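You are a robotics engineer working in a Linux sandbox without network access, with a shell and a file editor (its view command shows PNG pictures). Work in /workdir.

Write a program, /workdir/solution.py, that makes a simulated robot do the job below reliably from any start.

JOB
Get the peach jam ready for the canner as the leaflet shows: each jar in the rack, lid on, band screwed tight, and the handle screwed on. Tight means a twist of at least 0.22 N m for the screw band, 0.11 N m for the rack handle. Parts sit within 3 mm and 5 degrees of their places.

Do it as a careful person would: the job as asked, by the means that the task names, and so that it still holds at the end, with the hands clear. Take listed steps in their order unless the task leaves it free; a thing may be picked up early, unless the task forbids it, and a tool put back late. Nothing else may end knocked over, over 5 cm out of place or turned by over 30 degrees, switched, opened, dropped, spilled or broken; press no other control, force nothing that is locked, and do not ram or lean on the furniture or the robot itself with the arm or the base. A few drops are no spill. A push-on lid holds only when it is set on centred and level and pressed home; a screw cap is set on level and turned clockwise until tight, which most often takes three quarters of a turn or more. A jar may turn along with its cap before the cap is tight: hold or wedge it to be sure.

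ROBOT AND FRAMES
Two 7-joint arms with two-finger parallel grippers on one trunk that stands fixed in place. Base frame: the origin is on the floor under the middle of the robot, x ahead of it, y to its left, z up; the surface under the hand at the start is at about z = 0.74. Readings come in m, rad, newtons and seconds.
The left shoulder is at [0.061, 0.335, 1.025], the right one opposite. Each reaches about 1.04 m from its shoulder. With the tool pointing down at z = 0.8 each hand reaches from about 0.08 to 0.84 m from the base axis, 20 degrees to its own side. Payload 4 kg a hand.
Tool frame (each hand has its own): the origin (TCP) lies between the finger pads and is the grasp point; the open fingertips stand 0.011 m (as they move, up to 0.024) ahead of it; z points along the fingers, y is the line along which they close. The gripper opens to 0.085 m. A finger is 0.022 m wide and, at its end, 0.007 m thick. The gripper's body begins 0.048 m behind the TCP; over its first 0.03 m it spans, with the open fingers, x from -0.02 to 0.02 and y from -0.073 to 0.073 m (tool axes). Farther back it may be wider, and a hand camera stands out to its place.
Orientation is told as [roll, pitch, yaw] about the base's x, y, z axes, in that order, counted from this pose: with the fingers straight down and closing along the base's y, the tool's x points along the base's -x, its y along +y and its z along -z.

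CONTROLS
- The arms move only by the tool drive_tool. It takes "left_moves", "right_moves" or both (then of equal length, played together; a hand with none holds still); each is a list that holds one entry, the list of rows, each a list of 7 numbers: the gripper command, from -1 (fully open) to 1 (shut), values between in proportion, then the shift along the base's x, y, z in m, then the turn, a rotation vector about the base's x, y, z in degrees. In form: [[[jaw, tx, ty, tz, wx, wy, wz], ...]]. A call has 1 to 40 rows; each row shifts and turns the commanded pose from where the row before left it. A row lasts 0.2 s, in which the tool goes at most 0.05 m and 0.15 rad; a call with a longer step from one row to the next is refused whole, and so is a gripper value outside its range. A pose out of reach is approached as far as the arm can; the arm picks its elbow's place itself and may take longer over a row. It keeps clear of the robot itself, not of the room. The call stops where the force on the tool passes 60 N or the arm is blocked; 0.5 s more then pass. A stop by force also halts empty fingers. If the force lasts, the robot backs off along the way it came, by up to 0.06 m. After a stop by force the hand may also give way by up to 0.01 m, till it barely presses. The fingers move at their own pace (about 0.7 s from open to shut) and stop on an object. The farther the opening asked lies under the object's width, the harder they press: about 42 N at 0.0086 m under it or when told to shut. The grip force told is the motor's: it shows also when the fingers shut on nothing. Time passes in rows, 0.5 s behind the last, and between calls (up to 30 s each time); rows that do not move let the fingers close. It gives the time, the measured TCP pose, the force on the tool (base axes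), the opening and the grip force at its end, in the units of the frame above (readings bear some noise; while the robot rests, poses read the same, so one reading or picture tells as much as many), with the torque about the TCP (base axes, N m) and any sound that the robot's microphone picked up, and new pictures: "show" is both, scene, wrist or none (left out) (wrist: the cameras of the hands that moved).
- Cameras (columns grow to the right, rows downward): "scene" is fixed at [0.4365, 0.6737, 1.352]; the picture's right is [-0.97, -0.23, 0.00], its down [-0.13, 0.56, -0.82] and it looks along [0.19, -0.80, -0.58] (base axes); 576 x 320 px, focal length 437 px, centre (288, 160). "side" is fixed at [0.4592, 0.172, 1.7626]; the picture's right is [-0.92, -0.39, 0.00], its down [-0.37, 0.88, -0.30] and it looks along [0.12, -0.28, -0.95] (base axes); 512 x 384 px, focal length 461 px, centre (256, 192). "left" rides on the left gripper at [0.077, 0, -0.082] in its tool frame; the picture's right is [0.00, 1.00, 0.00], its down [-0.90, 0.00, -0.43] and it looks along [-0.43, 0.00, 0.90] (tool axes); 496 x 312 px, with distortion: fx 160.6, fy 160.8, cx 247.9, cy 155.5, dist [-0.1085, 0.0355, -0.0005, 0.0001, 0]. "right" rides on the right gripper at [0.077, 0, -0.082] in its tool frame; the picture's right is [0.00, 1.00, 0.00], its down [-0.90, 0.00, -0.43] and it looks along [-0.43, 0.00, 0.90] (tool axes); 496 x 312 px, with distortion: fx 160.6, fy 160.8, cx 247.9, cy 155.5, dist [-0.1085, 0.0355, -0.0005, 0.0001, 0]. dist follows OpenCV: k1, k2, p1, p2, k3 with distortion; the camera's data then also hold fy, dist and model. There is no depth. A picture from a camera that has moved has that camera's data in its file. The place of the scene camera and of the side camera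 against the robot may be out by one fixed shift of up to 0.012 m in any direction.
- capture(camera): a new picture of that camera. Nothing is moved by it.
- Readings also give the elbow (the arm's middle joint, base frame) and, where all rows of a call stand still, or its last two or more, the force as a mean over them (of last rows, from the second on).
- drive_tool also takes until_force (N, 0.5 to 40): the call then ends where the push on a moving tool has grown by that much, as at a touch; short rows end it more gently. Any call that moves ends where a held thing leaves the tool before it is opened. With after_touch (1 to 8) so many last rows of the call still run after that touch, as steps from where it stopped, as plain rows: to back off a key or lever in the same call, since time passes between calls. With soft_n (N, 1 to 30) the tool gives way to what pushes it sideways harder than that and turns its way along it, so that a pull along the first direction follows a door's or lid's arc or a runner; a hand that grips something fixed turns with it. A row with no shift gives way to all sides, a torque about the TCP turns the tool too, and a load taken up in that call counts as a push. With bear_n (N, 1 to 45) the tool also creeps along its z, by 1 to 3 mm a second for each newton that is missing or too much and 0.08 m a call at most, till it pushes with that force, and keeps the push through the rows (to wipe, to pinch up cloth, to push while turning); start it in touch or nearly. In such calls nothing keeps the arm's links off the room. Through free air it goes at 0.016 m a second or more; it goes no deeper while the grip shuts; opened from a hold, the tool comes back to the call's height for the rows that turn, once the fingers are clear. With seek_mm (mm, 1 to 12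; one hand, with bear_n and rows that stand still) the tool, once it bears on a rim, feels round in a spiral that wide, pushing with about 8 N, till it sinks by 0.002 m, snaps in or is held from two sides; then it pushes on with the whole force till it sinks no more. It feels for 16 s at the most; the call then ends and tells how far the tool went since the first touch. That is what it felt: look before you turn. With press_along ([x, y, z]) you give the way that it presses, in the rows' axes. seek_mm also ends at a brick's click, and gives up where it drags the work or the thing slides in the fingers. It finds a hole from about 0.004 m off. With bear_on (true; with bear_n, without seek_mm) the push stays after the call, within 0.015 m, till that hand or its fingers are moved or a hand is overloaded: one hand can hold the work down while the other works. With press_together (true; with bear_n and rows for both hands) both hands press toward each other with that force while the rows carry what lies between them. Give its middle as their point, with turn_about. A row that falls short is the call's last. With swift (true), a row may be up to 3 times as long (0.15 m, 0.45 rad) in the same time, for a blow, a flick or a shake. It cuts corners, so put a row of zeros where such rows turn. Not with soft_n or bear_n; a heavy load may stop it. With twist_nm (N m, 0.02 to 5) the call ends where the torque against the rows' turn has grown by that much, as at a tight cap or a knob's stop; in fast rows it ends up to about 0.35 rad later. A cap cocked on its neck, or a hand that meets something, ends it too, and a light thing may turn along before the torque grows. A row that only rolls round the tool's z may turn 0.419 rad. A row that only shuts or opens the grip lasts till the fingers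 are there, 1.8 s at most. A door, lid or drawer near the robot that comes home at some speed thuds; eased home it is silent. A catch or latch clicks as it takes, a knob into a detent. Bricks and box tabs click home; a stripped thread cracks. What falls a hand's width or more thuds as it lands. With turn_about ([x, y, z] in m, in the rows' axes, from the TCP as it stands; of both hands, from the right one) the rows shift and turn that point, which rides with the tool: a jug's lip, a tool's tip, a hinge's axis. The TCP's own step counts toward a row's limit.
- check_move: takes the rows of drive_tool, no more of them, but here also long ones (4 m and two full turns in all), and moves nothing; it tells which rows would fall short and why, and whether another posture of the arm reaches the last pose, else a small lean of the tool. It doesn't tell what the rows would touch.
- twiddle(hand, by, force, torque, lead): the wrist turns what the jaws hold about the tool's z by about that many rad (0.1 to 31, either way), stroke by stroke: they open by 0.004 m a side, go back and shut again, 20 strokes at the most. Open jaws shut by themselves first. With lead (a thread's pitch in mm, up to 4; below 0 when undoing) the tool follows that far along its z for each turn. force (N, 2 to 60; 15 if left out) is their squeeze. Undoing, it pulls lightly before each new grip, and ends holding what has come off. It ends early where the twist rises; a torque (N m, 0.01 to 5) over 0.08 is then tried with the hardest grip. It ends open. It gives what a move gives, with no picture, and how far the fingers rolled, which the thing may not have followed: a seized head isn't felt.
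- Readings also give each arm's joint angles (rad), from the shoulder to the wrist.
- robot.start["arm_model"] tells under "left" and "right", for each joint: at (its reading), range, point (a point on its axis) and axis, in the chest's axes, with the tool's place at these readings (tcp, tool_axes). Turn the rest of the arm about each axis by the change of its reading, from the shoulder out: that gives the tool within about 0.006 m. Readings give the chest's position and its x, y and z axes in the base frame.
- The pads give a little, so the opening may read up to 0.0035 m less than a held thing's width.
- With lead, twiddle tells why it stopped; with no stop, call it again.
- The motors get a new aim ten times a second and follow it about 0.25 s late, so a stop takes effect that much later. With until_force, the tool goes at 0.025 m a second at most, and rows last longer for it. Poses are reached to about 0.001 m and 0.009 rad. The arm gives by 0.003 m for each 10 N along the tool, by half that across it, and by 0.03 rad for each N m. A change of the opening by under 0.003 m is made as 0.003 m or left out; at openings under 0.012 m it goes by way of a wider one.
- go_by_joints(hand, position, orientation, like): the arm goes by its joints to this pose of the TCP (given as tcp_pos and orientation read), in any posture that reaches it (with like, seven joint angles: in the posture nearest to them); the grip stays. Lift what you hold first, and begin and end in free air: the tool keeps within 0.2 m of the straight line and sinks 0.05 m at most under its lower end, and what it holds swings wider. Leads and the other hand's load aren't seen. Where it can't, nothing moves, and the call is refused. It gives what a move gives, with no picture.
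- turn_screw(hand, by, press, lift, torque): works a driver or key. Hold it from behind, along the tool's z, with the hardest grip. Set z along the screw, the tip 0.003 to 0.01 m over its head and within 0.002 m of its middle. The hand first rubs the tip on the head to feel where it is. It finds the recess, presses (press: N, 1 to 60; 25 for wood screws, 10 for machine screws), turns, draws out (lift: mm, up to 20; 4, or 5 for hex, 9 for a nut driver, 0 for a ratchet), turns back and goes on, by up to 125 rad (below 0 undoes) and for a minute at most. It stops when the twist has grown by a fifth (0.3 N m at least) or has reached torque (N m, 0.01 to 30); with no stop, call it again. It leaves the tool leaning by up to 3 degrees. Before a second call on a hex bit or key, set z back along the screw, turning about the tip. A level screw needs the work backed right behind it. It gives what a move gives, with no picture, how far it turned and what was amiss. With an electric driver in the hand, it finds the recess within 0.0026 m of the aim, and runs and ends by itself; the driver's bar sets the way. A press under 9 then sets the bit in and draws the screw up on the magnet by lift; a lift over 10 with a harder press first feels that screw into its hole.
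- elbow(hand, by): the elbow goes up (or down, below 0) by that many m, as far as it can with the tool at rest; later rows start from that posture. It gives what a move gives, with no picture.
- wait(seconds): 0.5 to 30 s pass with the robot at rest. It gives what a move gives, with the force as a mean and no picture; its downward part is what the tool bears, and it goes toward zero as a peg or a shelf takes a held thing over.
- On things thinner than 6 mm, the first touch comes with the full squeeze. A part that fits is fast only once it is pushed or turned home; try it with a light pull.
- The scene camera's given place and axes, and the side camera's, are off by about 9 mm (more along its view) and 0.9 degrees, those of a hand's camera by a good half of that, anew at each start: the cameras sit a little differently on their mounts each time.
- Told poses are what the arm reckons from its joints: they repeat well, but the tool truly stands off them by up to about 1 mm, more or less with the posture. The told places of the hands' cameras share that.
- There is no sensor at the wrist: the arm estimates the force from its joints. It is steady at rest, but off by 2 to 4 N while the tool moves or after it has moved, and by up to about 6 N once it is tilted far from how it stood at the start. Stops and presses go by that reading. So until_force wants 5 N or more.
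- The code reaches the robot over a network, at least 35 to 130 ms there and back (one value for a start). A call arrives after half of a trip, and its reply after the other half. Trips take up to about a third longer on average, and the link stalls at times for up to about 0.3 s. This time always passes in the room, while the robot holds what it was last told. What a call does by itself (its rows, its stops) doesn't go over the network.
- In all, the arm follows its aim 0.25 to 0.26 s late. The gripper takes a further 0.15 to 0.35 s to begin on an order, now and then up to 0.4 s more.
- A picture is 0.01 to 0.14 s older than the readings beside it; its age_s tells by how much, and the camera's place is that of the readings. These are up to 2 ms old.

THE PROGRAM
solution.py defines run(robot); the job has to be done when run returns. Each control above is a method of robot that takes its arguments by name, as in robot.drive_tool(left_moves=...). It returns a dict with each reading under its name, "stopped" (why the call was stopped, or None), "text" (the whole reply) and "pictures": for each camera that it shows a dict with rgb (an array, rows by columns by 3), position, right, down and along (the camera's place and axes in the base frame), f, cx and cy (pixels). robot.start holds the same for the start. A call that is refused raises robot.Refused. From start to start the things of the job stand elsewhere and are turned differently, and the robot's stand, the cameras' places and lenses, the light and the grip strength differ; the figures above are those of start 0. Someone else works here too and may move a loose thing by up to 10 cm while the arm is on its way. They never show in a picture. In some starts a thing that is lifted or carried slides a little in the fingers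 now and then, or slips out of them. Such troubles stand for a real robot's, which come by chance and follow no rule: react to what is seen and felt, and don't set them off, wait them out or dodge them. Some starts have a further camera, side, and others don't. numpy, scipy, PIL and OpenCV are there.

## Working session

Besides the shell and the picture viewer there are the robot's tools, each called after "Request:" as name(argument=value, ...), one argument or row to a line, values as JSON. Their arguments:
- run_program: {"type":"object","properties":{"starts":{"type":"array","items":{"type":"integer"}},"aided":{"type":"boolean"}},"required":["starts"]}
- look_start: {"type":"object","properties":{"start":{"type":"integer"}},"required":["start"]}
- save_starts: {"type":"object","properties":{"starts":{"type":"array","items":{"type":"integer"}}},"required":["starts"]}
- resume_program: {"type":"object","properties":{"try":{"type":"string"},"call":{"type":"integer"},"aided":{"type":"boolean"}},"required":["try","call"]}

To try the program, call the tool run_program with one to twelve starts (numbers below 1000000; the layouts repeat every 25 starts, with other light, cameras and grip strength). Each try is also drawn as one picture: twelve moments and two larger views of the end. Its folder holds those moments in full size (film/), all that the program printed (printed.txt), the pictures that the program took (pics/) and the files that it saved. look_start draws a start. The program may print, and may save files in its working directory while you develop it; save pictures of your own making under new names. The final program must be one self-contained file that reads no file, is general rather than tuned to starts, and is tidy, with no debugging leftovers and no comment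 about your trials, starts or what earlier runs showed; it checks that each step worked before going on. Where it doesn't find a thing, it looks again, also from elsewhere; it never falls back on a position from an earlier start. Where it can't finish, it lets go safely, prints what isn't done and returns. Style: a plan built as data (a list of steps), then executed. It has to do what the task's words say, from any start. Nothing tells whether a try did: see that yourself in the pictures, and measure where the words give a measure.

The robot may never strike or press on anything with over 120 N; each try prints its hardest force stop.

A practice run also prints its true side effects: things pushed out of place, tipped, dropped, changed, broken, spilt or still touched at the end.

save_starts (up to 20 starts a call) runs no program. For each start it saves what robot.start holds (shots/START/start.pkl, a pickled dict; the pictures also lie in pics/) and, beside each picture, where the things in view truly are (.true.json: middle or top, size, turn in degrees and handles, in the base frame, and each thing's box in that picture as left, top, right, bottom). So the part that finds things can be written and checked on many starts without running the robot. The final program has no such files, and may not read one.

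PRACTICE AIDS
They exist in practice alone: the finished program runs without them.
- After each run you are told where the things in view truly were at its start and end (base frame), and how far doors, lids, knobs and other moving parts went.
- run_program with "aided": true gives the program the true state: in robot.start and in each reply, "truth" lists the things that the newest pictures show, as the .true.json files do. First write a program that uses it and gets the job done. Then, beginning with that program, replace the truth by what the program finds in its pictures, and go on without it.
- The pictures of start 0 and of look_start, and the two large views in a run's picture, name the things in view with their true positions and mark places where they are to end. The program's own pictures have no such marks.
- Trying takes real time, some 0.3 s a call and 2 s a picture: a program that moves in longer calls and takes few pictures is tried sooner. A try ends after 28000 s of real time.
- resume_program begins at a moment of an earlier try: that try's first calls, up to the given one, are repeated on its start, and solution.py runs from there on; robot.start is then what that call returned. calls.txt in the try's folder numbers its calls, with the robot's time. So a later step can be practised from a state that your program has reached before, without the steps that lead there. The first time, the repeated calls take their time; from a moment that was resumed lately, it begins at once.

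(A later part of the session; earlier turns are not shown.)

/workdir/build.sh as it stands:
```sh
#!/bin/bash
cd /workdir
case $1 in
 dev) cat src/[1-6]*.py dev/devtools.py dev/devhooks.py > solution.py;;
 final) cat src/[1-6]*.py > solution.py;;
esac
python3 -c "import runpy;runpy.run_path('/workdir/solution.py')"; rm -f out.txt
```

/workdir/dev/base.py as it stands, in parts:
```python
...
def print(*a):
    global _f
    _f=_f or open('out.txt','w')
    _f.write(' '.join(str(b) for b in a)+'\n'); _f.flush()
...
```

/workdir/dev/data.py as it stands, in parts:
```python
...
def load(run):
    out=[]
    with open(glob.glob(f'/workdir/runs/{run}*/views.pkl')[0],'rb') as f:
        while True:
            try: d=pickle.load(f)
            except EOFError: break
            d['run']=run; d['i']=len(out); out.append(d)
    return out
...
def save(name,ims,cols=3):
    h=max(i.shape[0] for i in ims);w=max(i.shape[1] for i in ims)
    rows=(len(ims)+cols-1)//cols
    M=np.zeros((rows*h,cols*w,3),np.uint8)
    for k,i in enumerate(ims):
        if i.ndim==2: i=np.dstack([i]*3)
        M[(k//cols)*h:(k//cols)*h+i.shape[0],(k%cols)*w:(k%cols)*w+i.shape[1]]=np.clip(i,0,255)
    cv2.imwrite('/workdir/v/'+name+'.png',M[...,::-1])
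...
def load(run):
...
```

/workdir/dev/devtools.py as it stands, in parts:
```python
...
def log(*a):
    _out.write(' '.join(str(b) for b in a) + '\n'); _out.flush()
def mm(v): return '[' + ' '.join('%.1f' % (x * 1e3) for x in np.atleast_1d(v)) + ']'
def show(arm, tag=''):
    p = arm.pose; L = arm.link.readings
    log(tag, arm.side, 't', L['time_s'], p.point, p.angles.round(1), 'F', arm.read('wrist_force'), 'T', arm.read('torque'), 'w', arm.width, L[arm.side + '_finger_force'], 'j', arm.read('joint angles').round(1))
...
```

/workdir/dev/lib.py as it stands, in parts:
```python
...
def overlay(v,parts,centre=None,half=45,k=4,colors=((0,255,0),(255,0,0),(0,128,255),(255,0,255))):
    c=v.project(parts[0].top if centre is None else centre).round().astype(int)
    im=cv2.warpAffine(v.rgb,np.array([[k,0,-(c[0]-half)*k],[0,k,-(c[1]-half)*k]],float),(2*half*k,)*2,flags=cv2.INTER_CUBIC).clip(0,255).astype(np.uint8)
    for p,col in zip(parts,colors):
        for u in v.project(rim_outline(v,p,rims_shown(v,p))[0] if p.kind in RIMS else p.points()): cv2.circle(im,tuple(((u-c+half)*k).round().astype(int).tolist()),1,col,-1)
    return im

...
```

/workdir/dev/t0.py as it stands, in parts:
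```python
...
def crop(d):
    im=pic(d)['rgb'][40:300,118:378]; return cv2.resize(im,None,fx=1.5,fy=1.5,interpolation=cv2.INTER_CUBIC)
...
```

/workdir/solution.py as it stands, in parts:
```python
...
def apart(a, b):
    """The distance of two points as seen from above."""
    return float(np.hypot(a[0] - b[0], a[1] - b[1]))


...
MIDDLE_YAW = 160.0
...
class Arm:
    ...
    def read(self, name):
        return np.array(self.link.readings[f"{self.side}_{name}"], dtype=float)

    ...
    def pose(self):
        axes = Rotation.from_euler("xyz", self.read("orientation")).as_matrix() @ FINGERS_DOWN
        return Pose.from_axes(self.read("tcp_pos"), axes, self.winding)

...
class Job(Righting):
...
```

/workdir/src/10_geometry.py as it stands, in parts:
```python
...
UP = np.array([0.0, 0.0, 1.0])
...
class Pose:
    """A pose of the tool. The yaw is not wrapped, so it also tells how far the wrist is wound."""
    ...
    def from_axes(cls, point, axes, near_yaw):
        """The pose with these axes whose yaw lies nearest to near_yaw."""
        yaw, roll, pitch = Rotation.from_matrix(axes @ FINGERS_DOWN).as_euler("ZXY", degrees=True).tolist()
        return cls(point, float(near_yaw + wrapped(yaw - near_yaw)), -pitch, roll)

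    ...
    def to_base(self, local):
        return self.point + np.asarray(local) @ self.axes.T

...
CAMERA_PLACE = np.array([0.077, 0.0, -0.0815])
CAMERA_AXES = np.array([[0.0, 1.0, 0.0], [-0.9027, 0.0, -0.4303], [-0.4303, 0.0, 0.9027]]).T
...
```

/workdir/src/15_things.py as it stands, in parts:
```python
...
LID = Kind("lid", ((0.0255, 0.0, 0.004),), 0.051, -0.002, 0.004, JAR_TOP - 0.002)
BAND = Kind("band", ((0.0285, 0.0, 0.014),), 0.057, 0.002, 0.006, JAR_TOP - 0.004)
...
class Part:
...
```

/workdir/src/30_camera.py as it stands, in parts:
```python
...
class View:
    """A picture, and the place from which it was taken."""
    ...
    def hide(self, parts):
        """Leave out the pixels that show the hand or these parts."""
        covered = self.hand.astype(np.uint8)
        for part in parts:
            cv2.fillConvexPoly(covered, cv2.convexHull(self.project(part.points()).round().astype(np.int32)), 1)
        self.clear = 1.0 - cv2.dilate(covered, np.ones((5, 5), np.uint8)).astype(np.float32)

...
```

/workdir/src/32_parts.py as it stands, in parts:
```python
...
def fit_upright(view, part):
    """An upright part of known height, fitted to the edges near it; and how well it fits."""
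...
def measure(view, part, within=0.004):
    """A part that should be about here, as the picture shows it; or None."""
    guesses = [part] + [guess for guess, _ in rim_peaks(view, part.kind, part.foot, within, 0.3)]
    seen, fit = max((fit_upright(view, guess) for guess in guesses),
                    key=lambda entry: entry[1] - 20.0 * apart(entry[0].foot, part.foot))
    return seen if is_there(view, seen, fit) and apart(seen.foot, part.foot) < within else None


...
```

View /workdir/runs/039_start207/film.png

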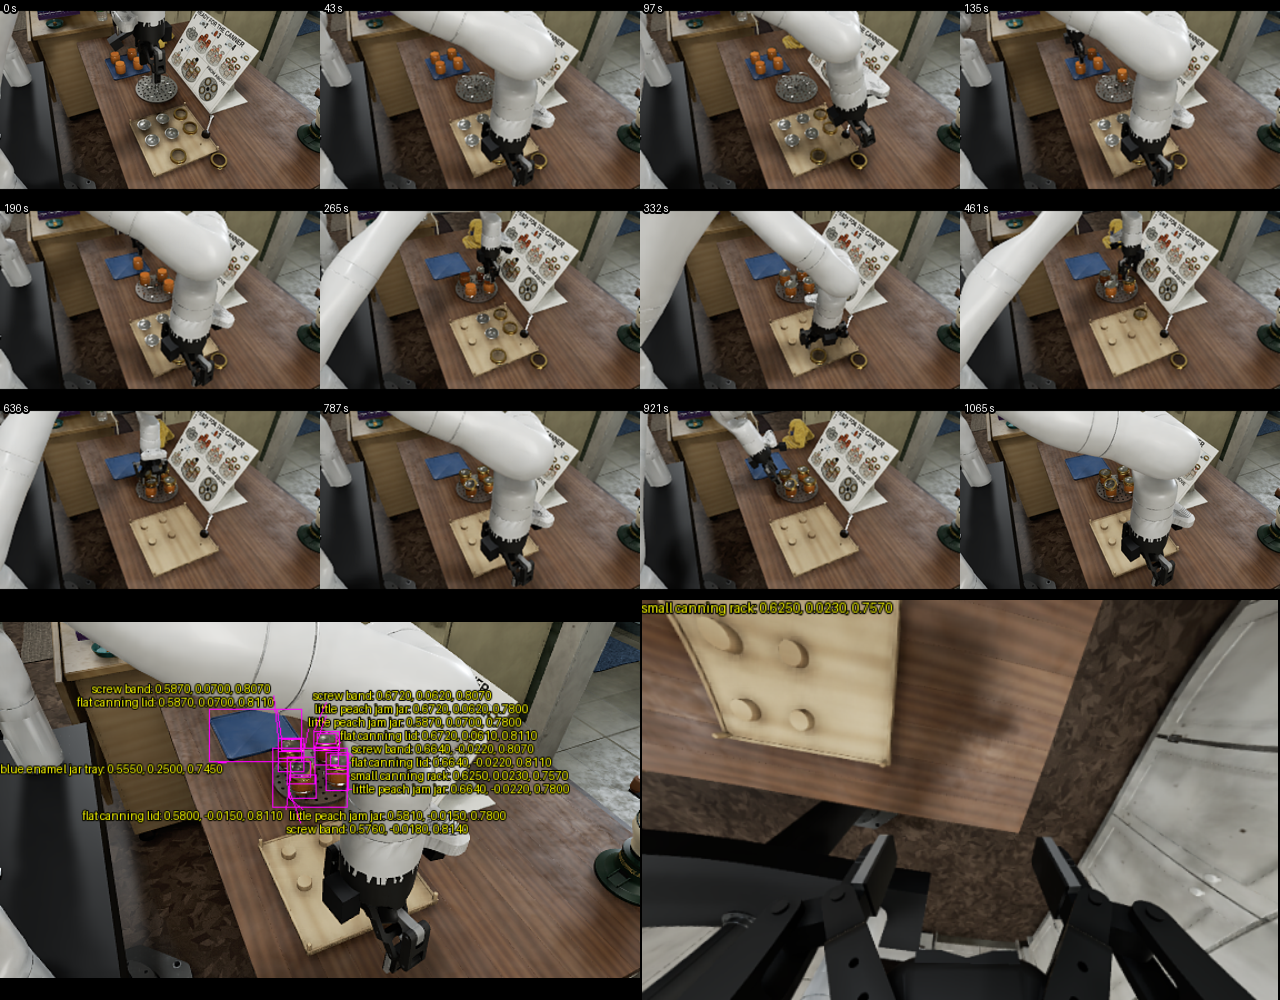

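```bash
cd /workdir/runs/039_start207; sed -n '375,450p' calls.txt | awk '{printf "%s:%s:%s  ",$1,$2,substr($4,1,5)}'; echo; ls pics | grep png | tr '\n' ' ' | cut -c1-2600; cat pics/723_right.json | head -c 700; cat ../../mont.py
```

```text
375:547.4:captu  376:551.6:drive  377:552.3:drive  378:553.1:drive  379:553.8:drive  380:555.4:drive  381:556.5:drive  382:563.9:drive  383:565.5:drive  384:572.2:drive  385:573.1:drive  386:573.9:drive  387:574.6:drive  388:575.8:drive  389:583.1:drive  390:584.7:drive  391:591.5:drive  392:592.2:drive  393:593.0:drive  394:593.7:drive  395:594.9:drive  396:602.2:drive  397:603.8:drive  398:604.5:drive  399:605.7:drive  400:605.8:captu  401:609.7:drive  402:609.8:captu  403:611.8:drive  404:612.6:drive  405:613.3:drive  406:614.1:drive  407:616.0:drive  408:616.0:captu  409:617.6:drive  410:618.3:drive  411:622.1:drive  412:622.1:captu  413:623.6:drive  414:624.4:drive  415:625.1:drive  416:625.1:captu  417:626.6:drive  418:627.4:drive  419:628.1:drive  420:629.6:drive  421:630.9:drive  422:632.6:drive  423:632.6:captu  424:634.2:drive  425:635.1:drive  426:635.9:drive  427:635.9:captu  428:637.5:drive  429:638.3:drive  430:639.0:drive  431:640.6:drive  432:641.8:drive  433:643.5:drive  434:643.6:captu  435:644.9:drive  436:645.7:drive  437:645.7:captu  438:648.1:drive  439:648.9:drive  440:649.8:drive  441:649.8:captu  442:651.3:drive  443:652.8:drive  444:653.6:drive  445:655.0:drive  446:656.2:drive  447:657.9:drive  448:658.0:captu  449:659.4:drive  450:660.1:drive  
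000_left.png 000_right.png 000_scene.png 000_side.png 010_left.png 013_left.png 015_left.png 018_left.png 020_left.png 023_left.png 027_right.png 030_right.png 032_right.png 035_right.png 037_right.png 040_right.png 042_right.png 046_left.png 048_left.png 052_right.png 055_right.png 059_left.png 061_left.png 065_left.png 070_left.png 075_left.png 082_left.png 084_left.png 086_left.png 092_left.png 097_left.png 101_left.png 104_left.png 111_left.png 113_left.png 116_left.png 118_left.png 124_left.png 128_left.png 134_left.png 140_left.png 142_left.png 145_left.png 151_left.png 156_left.png 161_left.png 169_left.png 171_left.png 174_right.png 180_right.png 184_right.png 188_right.png 194_right.png 196_right.png 198_right.png 201_right.png 206_right.png 210_right.png 216_right.png 218_right.png 223_right.png 225_right.png 227_right.png 229_right.png 234_right.png 238_right.png 241_right.png 244_right.png 246_right.png 249_right.png 251_right.png 256_right.png 261_right.png 266_right.png 270_right.png 275_right.png 277_right.png 279_right.png 282_right.png 286_right.png 290_right.png 295_right.png 302_right.png 304_right.png 306_right.png 309_left.png 334_left.png 337_right.png 343_right.png 347_right.png 351_right.png 357_right.png 359_right.png 361_right.png 363_right.png 390_right.png 392_right.png 395_right.png 399_right.png 405_right.png 412_right.png 414_right.png 416_right.png 418_right.png 445_right.png 447_right.png 453_right.png 457_right.png 461_right.png 468_right.png 473_right.png 480_right.png 483_right.png 487_right.png 494_right.png 497_right.png 504_right.png 510_right.png 517_right.png 522_right.png 527_right.png 529_right.png 531_right.png 533_right.png 540_left.png 543_right.png 545_right.png 547_right.png 549_right.png 552_left.png 554_left.png 557_right.png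 559_right.png 566_left.png 569_right.png 571_right.png 573_right.png 575_right.png 581_left.png 583_left.png 587_right.png 589_right.png 595_left.png 598_right.png 600_right.png 602_right.png 604_right.png 608_left.png 610_left.png 613_right.png 615_right.png 621_left.png 624_right.png 626_right.png 629_right.png 631_right.png 637_left.png 639_left.png 642_right.png 644_right.png 650_left.png 654_right.png 656_right.png 658_right.png 660_right.png 663_left.png 665_left.png 668_right.png 670_right.png 676_left.png 680_right.png 682_right.png 684_right.png 686_right.png 692_left.png 694_left.png 697_right.png 699_right.png 705_left.png 709_right.png 711_right.png 713_right.png 715_right.png 718_left.png 720_left.png 723_right.png 725_right.png 
{"position": [0.6022, -0.2577, 1.0554], "right": [-0.1326, -0.9912, -0.0011], "down": [-0.9623, 0.1285, 0.2398], "along": [-0.2376, 0.0329, -0.9709], "f": 160.6, "cx": 247.9, "cy": 155.5, "fy": 160.8, "dist": [-0.1085, 0.0355, -0.0005, 0.0001, 0], "model": "radial", "age_s": 0.019}import sys
from PIL import Image
def mont(files,out,cols=2,scale=1.0):
    ims=[Image.open(f).convert('RGB') for f in files]
    w=max(i.width for i in ims);h=max(i.height for i in ims)
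    w=int(w*scale);h=int(h*scale)
    rows=(len(ims)+cols-1)//cols
    M=Image.new('RGB',(w*cols,h*rows))
    for k,i in enumerate(ims):
        M.paste(i.resize((int(i.width*scale),int(i.height*scale)),Image.LANCZOS),((k%cols)*w,(k//cols)*h))
    M.save(out)
if __name__=='__main__':
    mont(sys.argv[4:],sys.argv[1],int(sys.argv[2]),float(sys.argv[3]))
```

```bash
cd /workdir/runs/039_start207; sed -n '451,520p' calls.txt | awk '{printf "%s:%s:%s  ",$1,$2,substr($4,1,1)}'; echo; grep -c capture calls.txt; python3 - <<'EOF'
import glob,json,numpy as np
from PIL import Image,ImageDraw
caps=[l.split() for l in open('calls.txt') if 'capture' in l]
P=[f for f in sorted(glob.glob('pics/*.png')) if not f.startswith('pics/000')]
print(len(caps),len(P))
ims=[]
for c,f in zip(caps,P):
    if 400<=int(c[0])<=492:
        j=json.load(open(f[:-3]+'json')); im=Image.open(f).convert('RGB')
        p=np.array([0.581,-0.015,0.812])-j['position']; u=j['cx']+j['f']*(p@j['right'])/(p@j['along']); v=j['cy']+j['f']*(p@j['down'])/(p@j['along'])
        if int(c[0])<413: u,v=248,170
        im=im.crop((int(u-80),int(v-80),int(u+80),int(v+80))).resize((320,320),Image.LANCZOS); ImageDraw.Draw(im).text((3,3),c[0]+' '+f[5:],fill=(255,255,0)); ims.append(im)
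M=Image.new('RGB',(320*5,320*((len(ims)+4)//5)))
for k,i in enumerate(ims): M.paste(i,(k%5*320,k//5*320))
M.save('/workdir/v/a.png')
EOF
```

```text
451:660.2:c  452:661.6:d  453:662.4:d  454:663.1:d  455:664.7:d  456:665.8:d  457:667.5:d  458:667.6:c  459:669.1:d  460:669.8:d  461:670.6:d  462:671.3:d  463:671.4:c  464:672.9:d  465:673.6:d  466:674.4:d  467:675.8:d  468:677.0:d  469:678.7:d  470:678.8:c  471:680.1:d  472:680.9:d  473:681.6:d  474:682.4:d  475:682.4:c  476:683.9:d  477:685.5:d  478:686.7:d  479:688.5:d  480:688.5:c  481:690.7:d  482:690.7:c  483:691.7:d  484:691.7:c  485:696.3:d  486:696.3:c  487:697.6:d  488:698.8:d  489:700.1:d  490:703.7:d  491:707.2:d  492:707.3:c  493:710.5:d  494:714.3:d  495:714.3:c  496:716.9:d  497:717.0:c  498:720.1:d  499:720.2:c  500:721.9:d  501:722.0:c  502:724.7:d  503:726.9:d  504:726.9:c  505:728.7:d  506:728.7:c  507:732.9:d  508:735.4:d  509:735.5:c  510:744.2:d  511:744.2:c  512:745.1:d  513:746.3:d  514:747.6:d  515:751.2:d  516:754.4:d  517:754.4:c  518:757.8:d  519:761.9:d  520:762.0:c  
183
183 183
```

View /workdir/v/a.png

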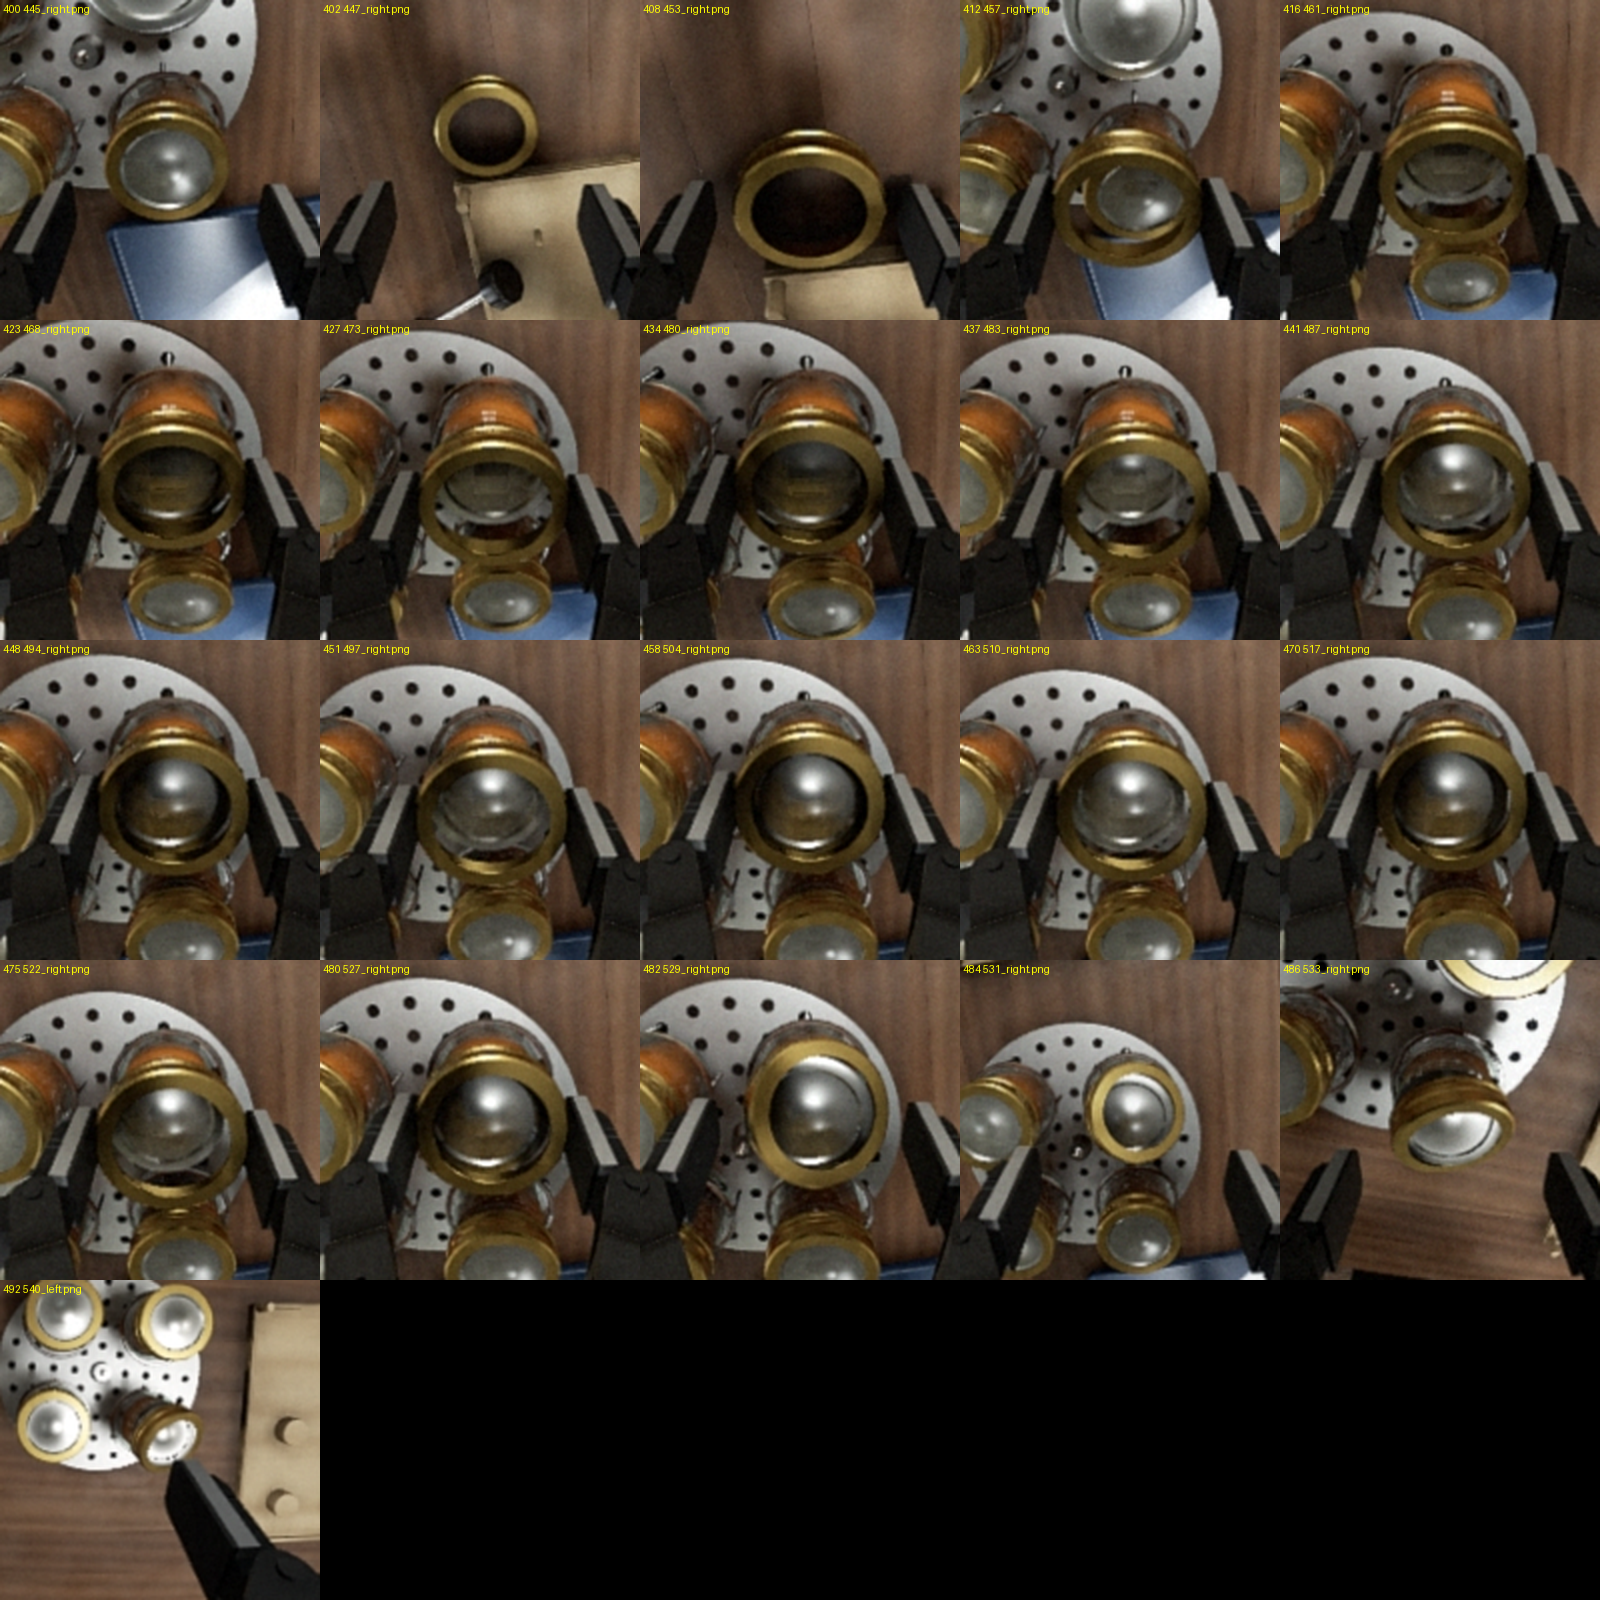

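```bash
cd /workdir; cat dev/resume.py; cat dev/devtools.py; cat dev/devhooks.py; cat dev/brief.sh
```

```text
"""resume.py RUN STEP [STOP_AT] : appends the saved state to solution.py and prints the call to resume at"""
import sys, pickle, base64
run, number = sys.argv[1], int(sys.argv[2])
with open(f'/workdir/runs/{run}/states.pkl','rb') as f:
    while True:
        s=pickle.load(f)
        if s[1]==number: break
open('/workdir/solution.py','a').write('\nRESUME = %r\nSTOP_AT = %s\n'%(base64.b64encode(pickle.dumps(s)), sys.argv[3] if len(sys.argv)>3 else None))
print('call',s[0])


# ---- development only ----
import pickle, sys, time, traceback, base64
np.set_printoptions(precision=4, suppress=True, linewidth=200)
_out = open('out.txt', 'w')
def log(*a):
    _out.write(' '.join(str(b) for b in a) + '\n'); _out.flush()
def mm(v): return '[' + ' '.join('%.1f' % (x * 1e3) for x in np.atleast_1d(v)) + ']'
def show(arm, tag=''):
    p = arm.pose; L = arm.link.readings
    log(tag, arm.side, 't', L['time_s'], p.point, p.angles.round(1), 'F', arm.read('wrist_force'), 'T', arm.read('torque'), 'w', arm.width, L[arm.side + '_finger_force'], 'j', arm.read('joint angles').round(1))
KINDS = {k.name: k for k in (JAR, LID, BAND, HANDLE, STUD)}
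NAMES = {'jar': 'jam jar', 'lid': 'flat canning lid', 'band': 'screw band', 'handle': 'rack handle', 'rack': 'canning rack', 'stud': 'canning rack'}
pk = lambda p: None if p is None else (p.kind.name, p.foot.copy(), p.axis.copy())
unpk = lambda p: None if p is None else Part(KINDS[p[0]], np.array(p[1]), np.array(p[2]))
def dump_state(job):
    s = job.scene; f = lambda o: None if o is None else tuple(vars(o).values())
    return dict(rack=f(s.rack), board=f(s.board), leaflet=f(s.leaflet), loose=[pk(p) for p in s.loose], stacks=[[pk(p) for p in t] for t in s.stacks], mounted=[pk(p) for p in s.mounted], stands=s.stands,
                arms=[(a.opening, a.mount, a.cast) for a in (job.left, job.right)])
def restore_state(job, d):
    s = job.scene; f = lambda c, o: None if o is None else c(*o)
    s.rack, s.board, s.leaflet = f(Rack, d['rack']), f(Board, d['board']), f(Box, d['leaflet'])
    s.loose = [unpk(p) for p in d['loose']]; s.stacks = [[unpk(p) for p in t] for t in d['stacks']]; s.mounted = [unpk(p) for p in d['mounted']]
    for a, (o, m, *c) in zip((job.left, job.right), d['arms']): a.opening, a.mount, a.cast = o, m, (c or [0.0])[0]
    s.stands = d.get('stands') or []
    job.surveyed = s.board is not None
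    for a in (job.left, job.right): a.winding = a.sign * (MIDDLE_YAW - np.degrees(a.read('joint angles')[6]))


# ---- development hooks ----
STEP = ['']; CALLS = [0]; JOB = [None]; RESUME = None; STOP_AT = None; SKIP = (); MAX_TROUBLES = 8; TROUBLES = [0]
def _dev_look(self, arm):
    rep = self.link.call('capture', camera=arm.side)
    pic = rep['pictures'][arm.side]
    view = View(pic, arm.pose, arm.width, arm.mount, arm.cast)
    view.truth = rep.get('truth') or []; view.i = _dev_look.n; _dev_look.n += 1
    f = sys._getframe(1); tags = []
    while f and len(tags) < 4: tags.append(f.f_code.co_name); f = f.f_back
    with open('views.pkl', 'ab') as out:
        pickle.dump(dict(side=arm.side, tag='<'.join(tags), step=STEP[0], pic={**pic, 'rgb': cv2.imencode('.png', pic['rgb'])[1]}, pose=(view.pose.point, *view.pose.angles.tolist()), width=arm.width,
                         mount=arm.mount, cast=arm.cast, load=pk(arm.load), truth=view.truth, t=self.link.readings['time_s'], call=CALLS[0], state=dump_state(self)), out)
    return view
_dev_look.n = 0
Bench.look = _dev_look
_call = Link.call
def _dev_call(self, control, **a):
    rep = _call(self, control, **a); CALLS[0] += 1
    for l in rep['text'].split('\n'):
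        if any(w in l for w in ('sound', 'thud', 'crack', 'click', 'short', 'left the', 'leaves', 'blocked', 'rolled', 'first touch')) or (l.startswith('stopped') and 'changed by as much' not in l): log('   !', CALLS[0], l[:150])
    if control == 'twiddle' and 'fingers rolled' not in rep:
        log('KEYS', list(rep)); rep['fingers rolled'] = 8.0
    return rep
Link.call = _dev_call
def _near(T, name, place):
    T = [t for t in T if NAMES[name] in t['name']]
    return min(T, key=lambda t: np.linalg.norm(np.array(t['centre']) - place)) if T else None
def _err(view, part):
    t = _near(view.truth, part.kind.name, part.along(part.kind.height / 2))
    return '' if t is None else 'err ' + mm(part.along(part.kind.height / 2) - t['centre']) + ' lean %.0f/%s' % (part.lean, t['tilt'])
def _wrap_measure(name):
    f = globals()[name]
    def g(view, part, *a, **k):
        before = unpk(pk(part)); seen = f(view, part, *a, **k)
        fit = '%.2f' % fit_upright(view, seen or part)[1] if name in ('measure', 'measure_freely') and part.lean < 20 else ''
        log('    ', name, sys._getframe(1).f_code.co_name, '#%d' % view.i, part.kind.name, fit, ('shift ' + mm(seen.foot - before.foot) + ' ' + _err(view, seen)) if seen else 'NONE, prior ' + _err(view, before))
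        return seen
    globals()[name] = g
for _n in ('measure', 'measure_freely', 'locate_handle'): _wrap_measure(_n)
_track = track_rack
def track_rack(view, rack):
    r = _track(view, rack); t = _near(view.truth, 'rack', rack.centre)
    if r is None or apart(r.centre, rack.centre) > 0.0015 or t and apart(r.centre, t['centre']) > 0.0015:
        log('     rack', '#%d' % view.i, 'NONE' if r is None else 'shift ' + mm((r.centre - rack.centre)[:2]) + ' %.1f' % (r.yaw - rack.yaw) + (' err ' + mm((r.centre - t['centre'])[:2]) if t else ''))
    return r
_feel = Arm.feel
def _dev_feel(self, goal, *a, **k):
    short = _feel(self, goal, *a, **k); who = sys._getframe(1).f_code.co_name
    if who != 'reach_round' or abs(short) > 0.0012: log('     feel', who, 'short', mm(short), self.side, self.pose.angles.round(), 'F', self.read('wrist_force'), 'w', self.width)
    return short
Arm.feel = _dev_feel
def dev_truth(arm, place):
    T = arm.link.call('capture', camera=arm.side).get('truth') or [] if AIDED[0] else []
    b, j, r = _near(T, 'band', place), _near(T, 'jar', place), _near(T, 'rack', place)
    return '' if not (b and j) else 'band %s tilt %s jar %s %s rel %s rack %s' % (b['centre'], b['tilt'], j['centre'], j['yaw'], (b['yaw'] - j['yaw']) % 360, r and r['yaw'])
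_twist = Banding.twist
def _dev_twist(self, turner, holder, centre, needed):
    trace = []; d = turner.drive
    def drive(*a, **k):
        r = d(*a, **k); trace.append((holder.twist_about(centre), holder.pose.yaw / ARM_GIVE)); return r
    turner.drive = drive
    try: tight = _twist(self, turner, holder, centre, needed)
    finally: del turner.drive
    T = trace[0] - np.array(trace[1:])
    log('     twist', round(tight, 2), T[:, 0].round(2), T[:, 1].round(2), 'fN', turner.read('finger_force'), dev_truth(turner, centre).split('] ')[-1])
    return tight
Banding.twist = _dev_twist
_exact = Arm.go_exactly
def _dev_exact(self, goal):
    errs = []; g = self.go
    def go(*a): g(*a); errs.append(mm(self.pose.point - goal.point) + '%.1f' % np.abs(self.pose.angles - goal.angles).max())
    self.go = go
    try: _exact(self, goal)
    finally:
        del self.go
        if len(errs) > 3: log('     exact', sys._getframe(1).f_code.co_name, self.side, *errs, 'j', self.read('joint angles').round(1))
Arm.go_exactly = _dev_exact
def _wrap_method(cls, name, text):
    f = getattr(cls, name)
    def g(self, *a, **k):
        r = f(self, *a, **k); t = text(self, r, *a)
        if t: log('    ', name, t)
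        return r
    setattr(cls, name, g)
_wrap_method(Banding, 'plan_tightening', lambda s, r, slot: '%s %s %s' % (r[0].side, r[1].angles, r[2].angles))
_wrap_method(Banding, 'plan_strokes', lambda s, r, slot: '%s %s' % (r[0].side, r[1:]))
_wrap_method(Banding, 'see_band', lambda s, r, arm, band, pose: 'z %.3f' % band.top[2])
_wrap_method(Bench, 'survey', lambda s, r: 'board %s leaflet %s missing %s ' % (s.scene.board and s.scene.board.centre, bool(s.scene.leaflet), [s.scene.missing(k) for k in (JAR, LID, BAND, HANDLE)]) + ' '.join(p.kind.name[0] + mm(p.foot[:2]) for p in s.scene.loose))
_wrap_method(Bench, 'note_neighbours', lambda s, r, v, p: ' '.join('STRAY ' + p.kind.name + mm(p.foot) for p in s.scene.strays))
_wrap_method(Stacking, 'take', lambda s, r, arm, p, w: '%s %s %s w %s' % (arm.side, mm(p.foot), arm.pose.angles.round(), arm.width))
_wrap_method(Stacking, 'lower', lambda s, r, arm, seat, pose: ('%s off %s F %s' % (r, mm((arm.pose.point - pose.point) @ spin(pose.yaw)), arm.read('wrist_force'))) if arm.load.kind is BAND or not r else '')
_wrap_method(Banding, 'reseat', lambda s, r, slot: dev_truth(s.arms_at_hand()[0], s.scene.stacks[slot][-1].foot))
_wrap_method(Stacking, 'review', lambda s, r, slot: '%s %s' % ([p.kind.name for p in s.scene.stacks[slot]], [p.kind.name + mm(p.foot) for p in s.scene.loose if apart(p.foot, s.scene.rack.centre) < 0.1]))
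_wrap_method(Job, 'turn_knob', lambda s, r, arm: '%s %s' % (r, [(t['name'][-6:], t['centre'], t['yaw']) for t in (s.link.call('capture', camera=arm.side).get('truth') or []) if 'rack' in t['name']]))
AIDED = [False]
_make_plan = make_plan
def make_plan(job):
    plan = _make_plan(job); JOB[0] = job; AIDED[0] = bool(job.link.readings.get('truth'))
    for k, step in enumerate(plan): step.number = k
    if RESUME:
        CALLS[0], number, state = pickle.loads(base64.b64decode(RESUME)); restore_state(job, state); plan = plan[number:]
    def traced(step, action):
        def g(*a):
            try: return action(*a)
            except Trouble as trouble: dev_trouble(job, trouble); raise
        return g
    for step in plan: step.action = traced(step, step.action)
    job.recover = traced(None, job.recover)
    return [s for s in plan if (STOP_AT is None or s.number < STOP_AT) and s.number not in SKIP]
def dev_trouble(job, trouble):
    log('TROUBLE call', CALLS[0], trouble, [(f.name, f.lineno) for f in traceback.extract_tb(trouble.__traceback__) if not f.name.startswith(('g', '_dev'))])
    for arm in (job.left, job.right):
        if apart(arm.pose.point, arm.home.point) > 0.02: show(arm, '    ')
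    TROUBLES[0] += 1
    if TROUBLES[0] >= MAX_TROUBLES: raise SystemExit
_carry_out = carry_out
def carry_out(job, step):
    STEP[0] = '%d %s' % (step.number, step.text)
    log('==', STEP[0], 'call', CALLS[0], 't', job.link.readings['time_s'], 'cpu', round(time.process_time()))
    with open('states.pkl', 'ab') as out: pickle.dump((CALLS[0], step.number, dump_state(job)), out)
    return _carry_out(job, step)
_unfold = Bench.unfold
def _dev_unfold(self, arm):
    j = arm.read('joint angles').round(1); _unfold(self, arm)
    log('     unfold', arm.side, j, '->', arm.read('joint angles').round(1))
Bench.unfold = _dev_unfold
_press = Arm.press
def _dev_press(self, **k):
    _press(self, **k)
    if self.load and self.load.kind is HANDLE: log('     press', k, 'foot', mm(self.pose.to_base(self.load.foot) - at_height(JOB[0].scene.rack.centre, STUD_TOP)), 'F', self.read('wrist_force'), self.pose.angles.round())
Arm.press = _dev_press
#!/bin/bash
# brief.sh RUN FROM_STEP TO_STEP
awk -v a=$2 -v b=$3 '/^== /{n=$2} n>=a && n<=b' /workdir/runs/$1/out.txt | cut -c1-${4:-200}
```

```bash
cd /workdir; ./build.sh dev; cat >> solution.py <<'EOF'

def run(robot):
    job = Job(robot); arm = job.right
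    arm.winding = arm.sign * (MIDDLE_YAW - np.degrees(arm.read('joint angles')[6]))
    rep = robot.capture(camera='right'); show(arm)
    for t in rep['truth']:
        if apart(t['centre'], [0.581, -0.015]) < 0.03: log({k: v for k, v in t.items() if k != 'box'}, mm((np.array(t['centre']) - arm.pose.point) @ arm.pose.axes))
EOF
```

```text
(no output)
```

Request:
resume_program(
  try="039_start207",
  call=422,
  aided=true,
)

```text
start 207: the program ran to its end; ended at 633 s after 1 calls; force stops 0; side effects: cr band0 is still touched; picture: runs/040_start207/film.png
truly, at the start (base frame, m): small canning rack middle [0.623, 0.023, 0.757], turned -95.0 degrees; little peach jam jar middle [0.6, 0.295, 0.775], turned -90.0 degrees; flat canning lid middle [0.487, -0.172, 0.763], turned -90.0 degrees; little peach jam jar middle [0.6, 0.205, 0.775], turned -90.0 degrees; flat canning lid middle [0.487, -0.25, 0.763], turned -90.0 degrees; little peach jam jar middle [0.51, 0.295, 0.775], turned -90.0 degrees; flat canning lid middle [0.565, -0.172, 0.763], turned -90.0 degrees; little peach jam jar middle [0.51, 0.205, 0.775], turned -90.0 degrees; flat canning lid middle [0.565, -0.25, 0.763], turned -90.0 degrees; screw band middle [0.665, -0.408, 0.747], turned -77.0 degrees; screw band middle [0.545, -0.341, 0.755], turned -72.0 degrees; screw band middle [0.643, -0.172, 0.755], turned -90.0 degrees; screw band middle [0.643, -0.25, 0.755], turned -90.0 degrees; rack handle middle [0.711, -0.272, 0.758], turned 46.0 degrees; blue enamel jar tray middle [0.555, 0.25, 0.745], turned -90.0 degrees; lid drying board middle [0.565, -0.25, 0.753], turned -90.0 degrees
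truly, at the end (base frame, m): small canning rack middle [0.625, 0.023, 0.757], turned -95.0 degrees; little peach jam jar middle [0.587, 0.07, 0.78], turned 154.0 degrees; flat canning lid middle [0.664, -0.022, 0.811], turned 141.0 degrees; little peach jam jar middle [0.581, -0.015, 0.78], turned -60.0 degrees; flat canning lid middle [0.672, 0.061, 0.811], turned 154.0 degrees; little peach jam jar middle [0.672, 0.061, 0.78], turned 152.0 degrees; flat canning lid middle [0.587, 0.07, 0.811], turned 153.0 degrees; little peach jam jar middle [0.664, -0.022, 0.78], turned -161.0 degrees; flat canning lid middle [0.581, -0.015, 0.811], turned -90.0 degrees; screw band middle [0.579, -0.017, 0.819], turned -77.0 degrees; screw band middle [0.672, 0.061, 0.807], turned -51.0 degrees; screw band middle [0.587, 0.07, 0.807], turned -27.0 degrees; screw band middle [0.664, -0.022, 0.807], turned -29.0 degrees; rack handle middle [0.707, -0.268, 0.758], turned 114.0 degrees; lid drying board middle [0.565, -0.25, 0.753], turned -90.0 degrees; water bottle middle [0.55, 0.71, 0.906], turned 90.0 degrees
```

```bash
cd /workdir; d=$(ls -dt runs/* | head -1); echo $d; cat $d/out.txt | cut -c1-400
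```

```text
runs/040_start207
 right t 632.6 [ 0.5792 -0.0173  0.8333] [-279.7    0.4   -0.6] F [-1.3  0.2  7.9] T [ 0.   -0.19 -0.03] w 0.0573 23.3 j [ 0.7  0.9  0.4  1.2 -0.4  1.1 -2. ]
{'name': 'little peach jam jar', 'centre': [0.581, -0.015, 0.78], 'size': [0.056, 0.056, 0.062], 'yaw': -60.0, 'tilt': 1, 'foot_top_z': [0.749, 0.812]} [-2.2 -0.9 53.3]
{'name': 'flat canning lid', 'centre': [0.581, -0.015, 0.811], 'size': [0.051, 0.051, 0.004], 'yaw': -90.0, 'tilt': 1, 'foot_top_z': [0.809, 0.813]} [-2.4 -1.2 22.3]
{'name': 'screw band', 'centre': [0.579, -0.017, 0.819], 'size': [0.057, 0.057, 0.014], 'yaw': -77.0, 'tilt': 2, 'foot_top_z': [0.811, 0.828]} [-0.2 0.4 14.3]
```

```bash
cd /workdir; ./build.sh dev; echo "STOP_AT = 23; MAX_TROUBLES = 1" >> solution.py
```

```text
(no output)
```

Request:
run_program(
  starts=[207],
  aided=true,
)

```text
start 207: the program ran to its end; ended at 330 s after 258 calls; force stops 0; side effects: none; picture: runs/041_start207/film.png
truly, at the start (base frame, m): small canning rack middle [0.623, 0.023, 0.757], turned -95.0 degrees; little peach jam jar middle [0.6, 0.295, 0.775], turned -90.0 degrees; flat canning lid middle [0.487, -0.172, 0.763], turned -90.0 degrees; little peach jam jar middle [0.6, 0.205, 0.775], turned -90.0 degrees; flat canning lid middle [0.487, -0.25, 0.763], turned -90.0 degrees; little peach jam jar middle [0.51, 0.295, 0.775], turned -90.0 degrees; flat canning lid middle [0.565, -0.172, 0.763], turned -90.0 degrees; little peach jam jar middle [0.51, 0.205, 0.775], turned -90.0 degrees; flat canning lid middle [0.565, -0.25, 0.763], turned -90.0 degrees; screw band middle [0.665, -0.408, 0.747], turned -77.0 degrees; screw band middle [0.545, -0.341, 0.755], turned -72.0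 degrees; screw band middle [0.643, -0.172, 0.755], turned -90.0 degrees; screw band middle [0.643, -0.25, 0.755], turned -90.0 degrees; rack handle middle [0.711, -0.272, 0.758], turned 46.0 degrees; blue enamel jar tray middle [0.555, 0.25, 0.745], turned -90.0 degrees; lid drying board middle [0.565, -0.25, 0.753], turned -90.0 degrees
truly, at the end (base frame, m): small canning rack middle [0.623, 0.023, 0.757], turned -94.0 degrees; little peach jam jar middle [0.577, -0.017, 0.78], turned -55.0 degrees; flat canning lid middle [0.662, -0.024, 0.811], turned -110.0 degrees; little peach jam jar middle [0.585, 0.067, 0.78], turned -90.0 degrees; flat canning lid middle [0.669, 0.061, 0.811], turned -90.0 degrees; little peach jam jar middle [0.669, 0.061, 0.78], turned -89.0 degrees; flat canning lid middle [0.577, -0.018, 0.811], turned -90.0 degrees; little peach jam jar middle [0.662, -0.023, 0.78], turned -29.0 degrees; flat canning lid middle [0.586, 0.067, 0.811], turned -89.0 degrees; screw band middle [0.665, -0.408, 0.747], turned -77.0 degrees; screw band middle [0.51, -0.297, 0.755], turned -69.0 degrees; screw band middle [0.643, -0.172, 0.755], turned -90.0 degrees; screw band middle [0.643, -0.25, 0.755], turned -90.0 degrees; rack handle middle [0.707, -0.268, 0.758], turned 114.0 degrees; lid drying board middle [0.565, -0.25, 0.753], turned -90.0 degrees; blue enamel jar tray middle [0.555, 0.25, 0.745], turned -90.0 degrees
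```

```bash
cd /workdir; d=$(ls -dt runs/* | head -1); echo $d; bash dev/brief.sh $(basename $d) 21 23 170;  bash dev/brief.sh $(basename $d) 14 14 170; grep see_seat $d/out.txt
```

```text
runs/041_start207
== 14 set the near right lid on its jar call 229 t 298.7 cpu 46
     measure see_part #66 lid 0.66 shift [-0.4 0.4 0.0] err [-0.3 0.4 0.0] lean 0/0
     measure_freely pick #67 lid 0.85 shift [0.1 -0.4 0.0] err [-0.3 0.0 0.0] lean 0/0
     take right [564.7 -172.0 761.0] [-190.   -0.    0.] w 0.0501
     measure see_seat #68 jar 0.87 shift [-1.3 -0.4 0.0] err [-0.5 0.1 0.0] lean 0/0
     measure_freely line_up #69 lid 0.64 shift [-0.1 0.6 0.0] err [-0.2 1.0 -0.2] lean 0/0
     exact line_up right [-0.3 0.2 -0.4]0.4 [-0.3 -0.0 0.8]0.1 [0.7 -0.3 -0.7]0.1 [-0.4 0.3 0.7]0.1 j [ 0.7  0.9  0.4  1.2 -0.3  1.1 -0.5]
     feel lower short [0.3] right [-190.   -0.   -0.] F [-0.1  0.8  0.3] w 0.0501
     measure_freely lower #70 lid 0.70 shift [0.5 -0.2 0.0] err [-1.0 -0.1 -0.0] lean 0/0
     measure <genexpr> #71 lid 0.71 shift [-0.0 -0.8 0.0] err [-0.5 0.3 -0.0] lean 0/0
     measure see_seat #45 jar 0.84 shift [-0.3 0.4 0.0] err [-0.6 -0.3 0.0] lean 0/0
     measure see_seat #53 jar 0.90 shift [-0.4 -0.2 0.0] err [-0.2 -0.3 0.0] lean 0/0
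     measure see_seat #60 jar 0.68 shift [-0.6 0.7 0.0] err [-0.8 -0.2 0.0] lean 0/0
     measure see_seat #68 jar 0.87 shift [-1.3 -0.4 0.0] err [-0.5 0.1 0.0] lean 0/0
```

```bash
cd /workdir; tail -12 runs/041_start207/out.txt | cut -c1-220; cat dev/lib.py; cat > dev/t53.py <<'EOF'
from t30 import *
import json
from PIL import Image
D=load('041_start207'); M={d['side']:(d['mount'],d['cast']) for d in D}
def fv(name,width,run='039_start207'):
    j=json.load(open(f'../runs/{run}/pics/{name}.json')); j['rgb']=np.array(Image.open(f'../runs/{run}/pics/{name}.png').convert('RGB'))
    A=np.column_stack([j['right'],j['down'],j['along']])@CAMERA_AXES.T; u,_,vt=np.linalg.svd(A); A=u@vt
    pose=Pose.from_axes(np.array(j['position'])-A@CAMERA_PLACE,A,-180.)
    return View(j,pose,width,*M[name.split('_')[1]])
if __name__=='__main__':
    v=fv('457_right',0.057); print(v.pose)
    band=Part(BAND,v.pose.to_base([0,0,0.0213]),UP); v.hide([band])
    lid=Part(LID,np.array([0.581,-0.015,0.809]))
    ims=[]
    for off in ([0,0],[-.001,-.001],[-.002,-.002]):
        s=measure(v,Part(LID,lid.foot+[*off,0]),within=0.006); print(s and mm(s.foot-lid.foot), s and fit_upright(v,s)[1])
    save('a',[overlay(v,[s],centre=lid.top,half=60,k=6),overlay(v,[lid],centre=lid.top,half=60,k=6)],2)
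EOF
cd dev; python3 t53.py
```

```text
     take right [564.7 -172.0 761.0] [-190.   -0.    0.] w 0.0501
     measure see_seat #68 jar 0.87 shift [-1.3 -0.4 0.0] err [-0.5 0.1 0.0] lean 0/0
     measure_freely line_up #69 lid 0.64 shift [-0.1 0.6 0.0] err [-0.2 1.0 -0.2] lean 0/0
     exact line_up right [-0.3 0.2 -0.4]0.4 [-0.3 -0.0 0.8]0.1 [0.7 -0.3 -0.7]0.1 [-0.4 0.3 0.7]0.1 j [ 0.7  0.9  0.4  1.2 -0.3  1.1 -0.5]
     feel lower short [0.3] right [-190.   -0.   -0.] F [-0.1  0.8  0.3] w 0.0501
     measure_freely lower #70 lid 0.70 shift [0.5 -0.2 0.0] err [-1.0 -0.1 -0.0] lean 0/0
     measure <genexpr> #71 lid 0.71 shift [-0.0 -0.8 0.0] err [-0.5 0.3 -0.0] lean 0/0
== 15 set the far left band on its jar call 253 t 321.4 cpu 49
     measure see_part #73 band 0.74 shift [0.2 -0.7 0.0] err [0.2 -0.3 0.0] lean 0/0
     measure_freely pick #74 band 0.14 NONE, prior err [35.2 -44.3 0.0] lean 0/0
TROUBLE call 258 the band is not between the fingers [('fill', 1756), ('pick', 1657)]
     right t 329.8 [ 0.5437 -0.3378  0.7709] [-260.    -9.1   -0.1] F [-0.5  0.1  0.9] T [ 0.2   0.04 -0.07] w 0.0711 0.2 j [ 0.5  0.9  0.7  1.8 -0.6  0.7 -1. ]
import glob, time
from data import *
for _f in sorted(glob.glob('/workdir/src/[1-3]*.py')): exec(compile(open(_f).read(), _f, 'exec'))
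def log(*a): print(*a)
KINDS={k.name:k for k in (JAR,LID,BAND,HANDLE)}
NAMES = {'jar': 'jam jar', 'lid': 'flat canning lid', 'band': 'screw band','handle':'rack handle','rack':'canning rack','board':'board'}
def things(d,n): return [t for t in d['truth'] if NAMES[n] in t['name']]
def tpart(kind,t): return Part(kind, np.array(t['centre'])-UP*kind.height/2)
try: MOUNTS=pickle.load(open('/workdir/dev/mounts.pkl','rb'))
except Exception: MOUNTS={}
def held(d): return d['load'] and Part(KINDS[d['load'][0]],d['load'][1].copy(),d['load'][2].copy())
def mk(d,mount=None):
    if mount is None: mount=MOUNTS.get((d['run'],d['side']), d['mount'])
    return View(pic(d),Pose(*d['pose']),d['width'],mount,d['cast'] if 'cast' in d else cast_of(d))
def overlay(v,parts,centre=None,half=45,k=4,colors=((0,255,0),(255,0,0),(0,128,255),(255,0,255))):
    c=v.project(parts[0].top if centre is None else centre).round().astype(int)
    im=cv2.warpAffine(v.rgb,np.array([[k,0,-(c[0]-half)*k],[0,k,-(c[1]-half)*k]],float),(2*half*k,)*2,flags=cv2.INTER_CUBIC).clip(0,255).astype(np.uint8)
    for p,col in zip(parts,colors):
        for u in v.project(rim_outline(v,p,rims_shown(v,p))[0] if p.kind in RIMS else p.points()): cv2.circle(im,tuple(((u-c+half)*k).round().astype(int).tolist()),1,col,-1)
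    return im

_CAST={}
def cast_of(d):
    k=(d['run'],d['side'])
    if k not in _CAST:
        C=[x for x in load(d['run']) if x['side']==d['side'] and 'calibrate' in x['tag'] and things(x,'rack')][-5:]
        _CAST[k]=colour_cast([mk({**x,'cast':0.0},x['mount']) for x in C],Rack(at_height(np.array(things(C[-1],'rack')[0]['centre']),RACK_FLOOR),0)) if C else 0.0
    return _CAST[k]
Pose(point=array([0.5905, 0.0481, 0.8574]), yaw=-279.8826538432577, tilt=0.22977552822654626, roll=-0.04749616578785706)
[-2.3 -2.4 0.0] 0.6257876820034451
[-2.3 -2.4 0.0] 0.6110225253634982
[-2.3 -2.4 0.0] 0.6258014043172201
```

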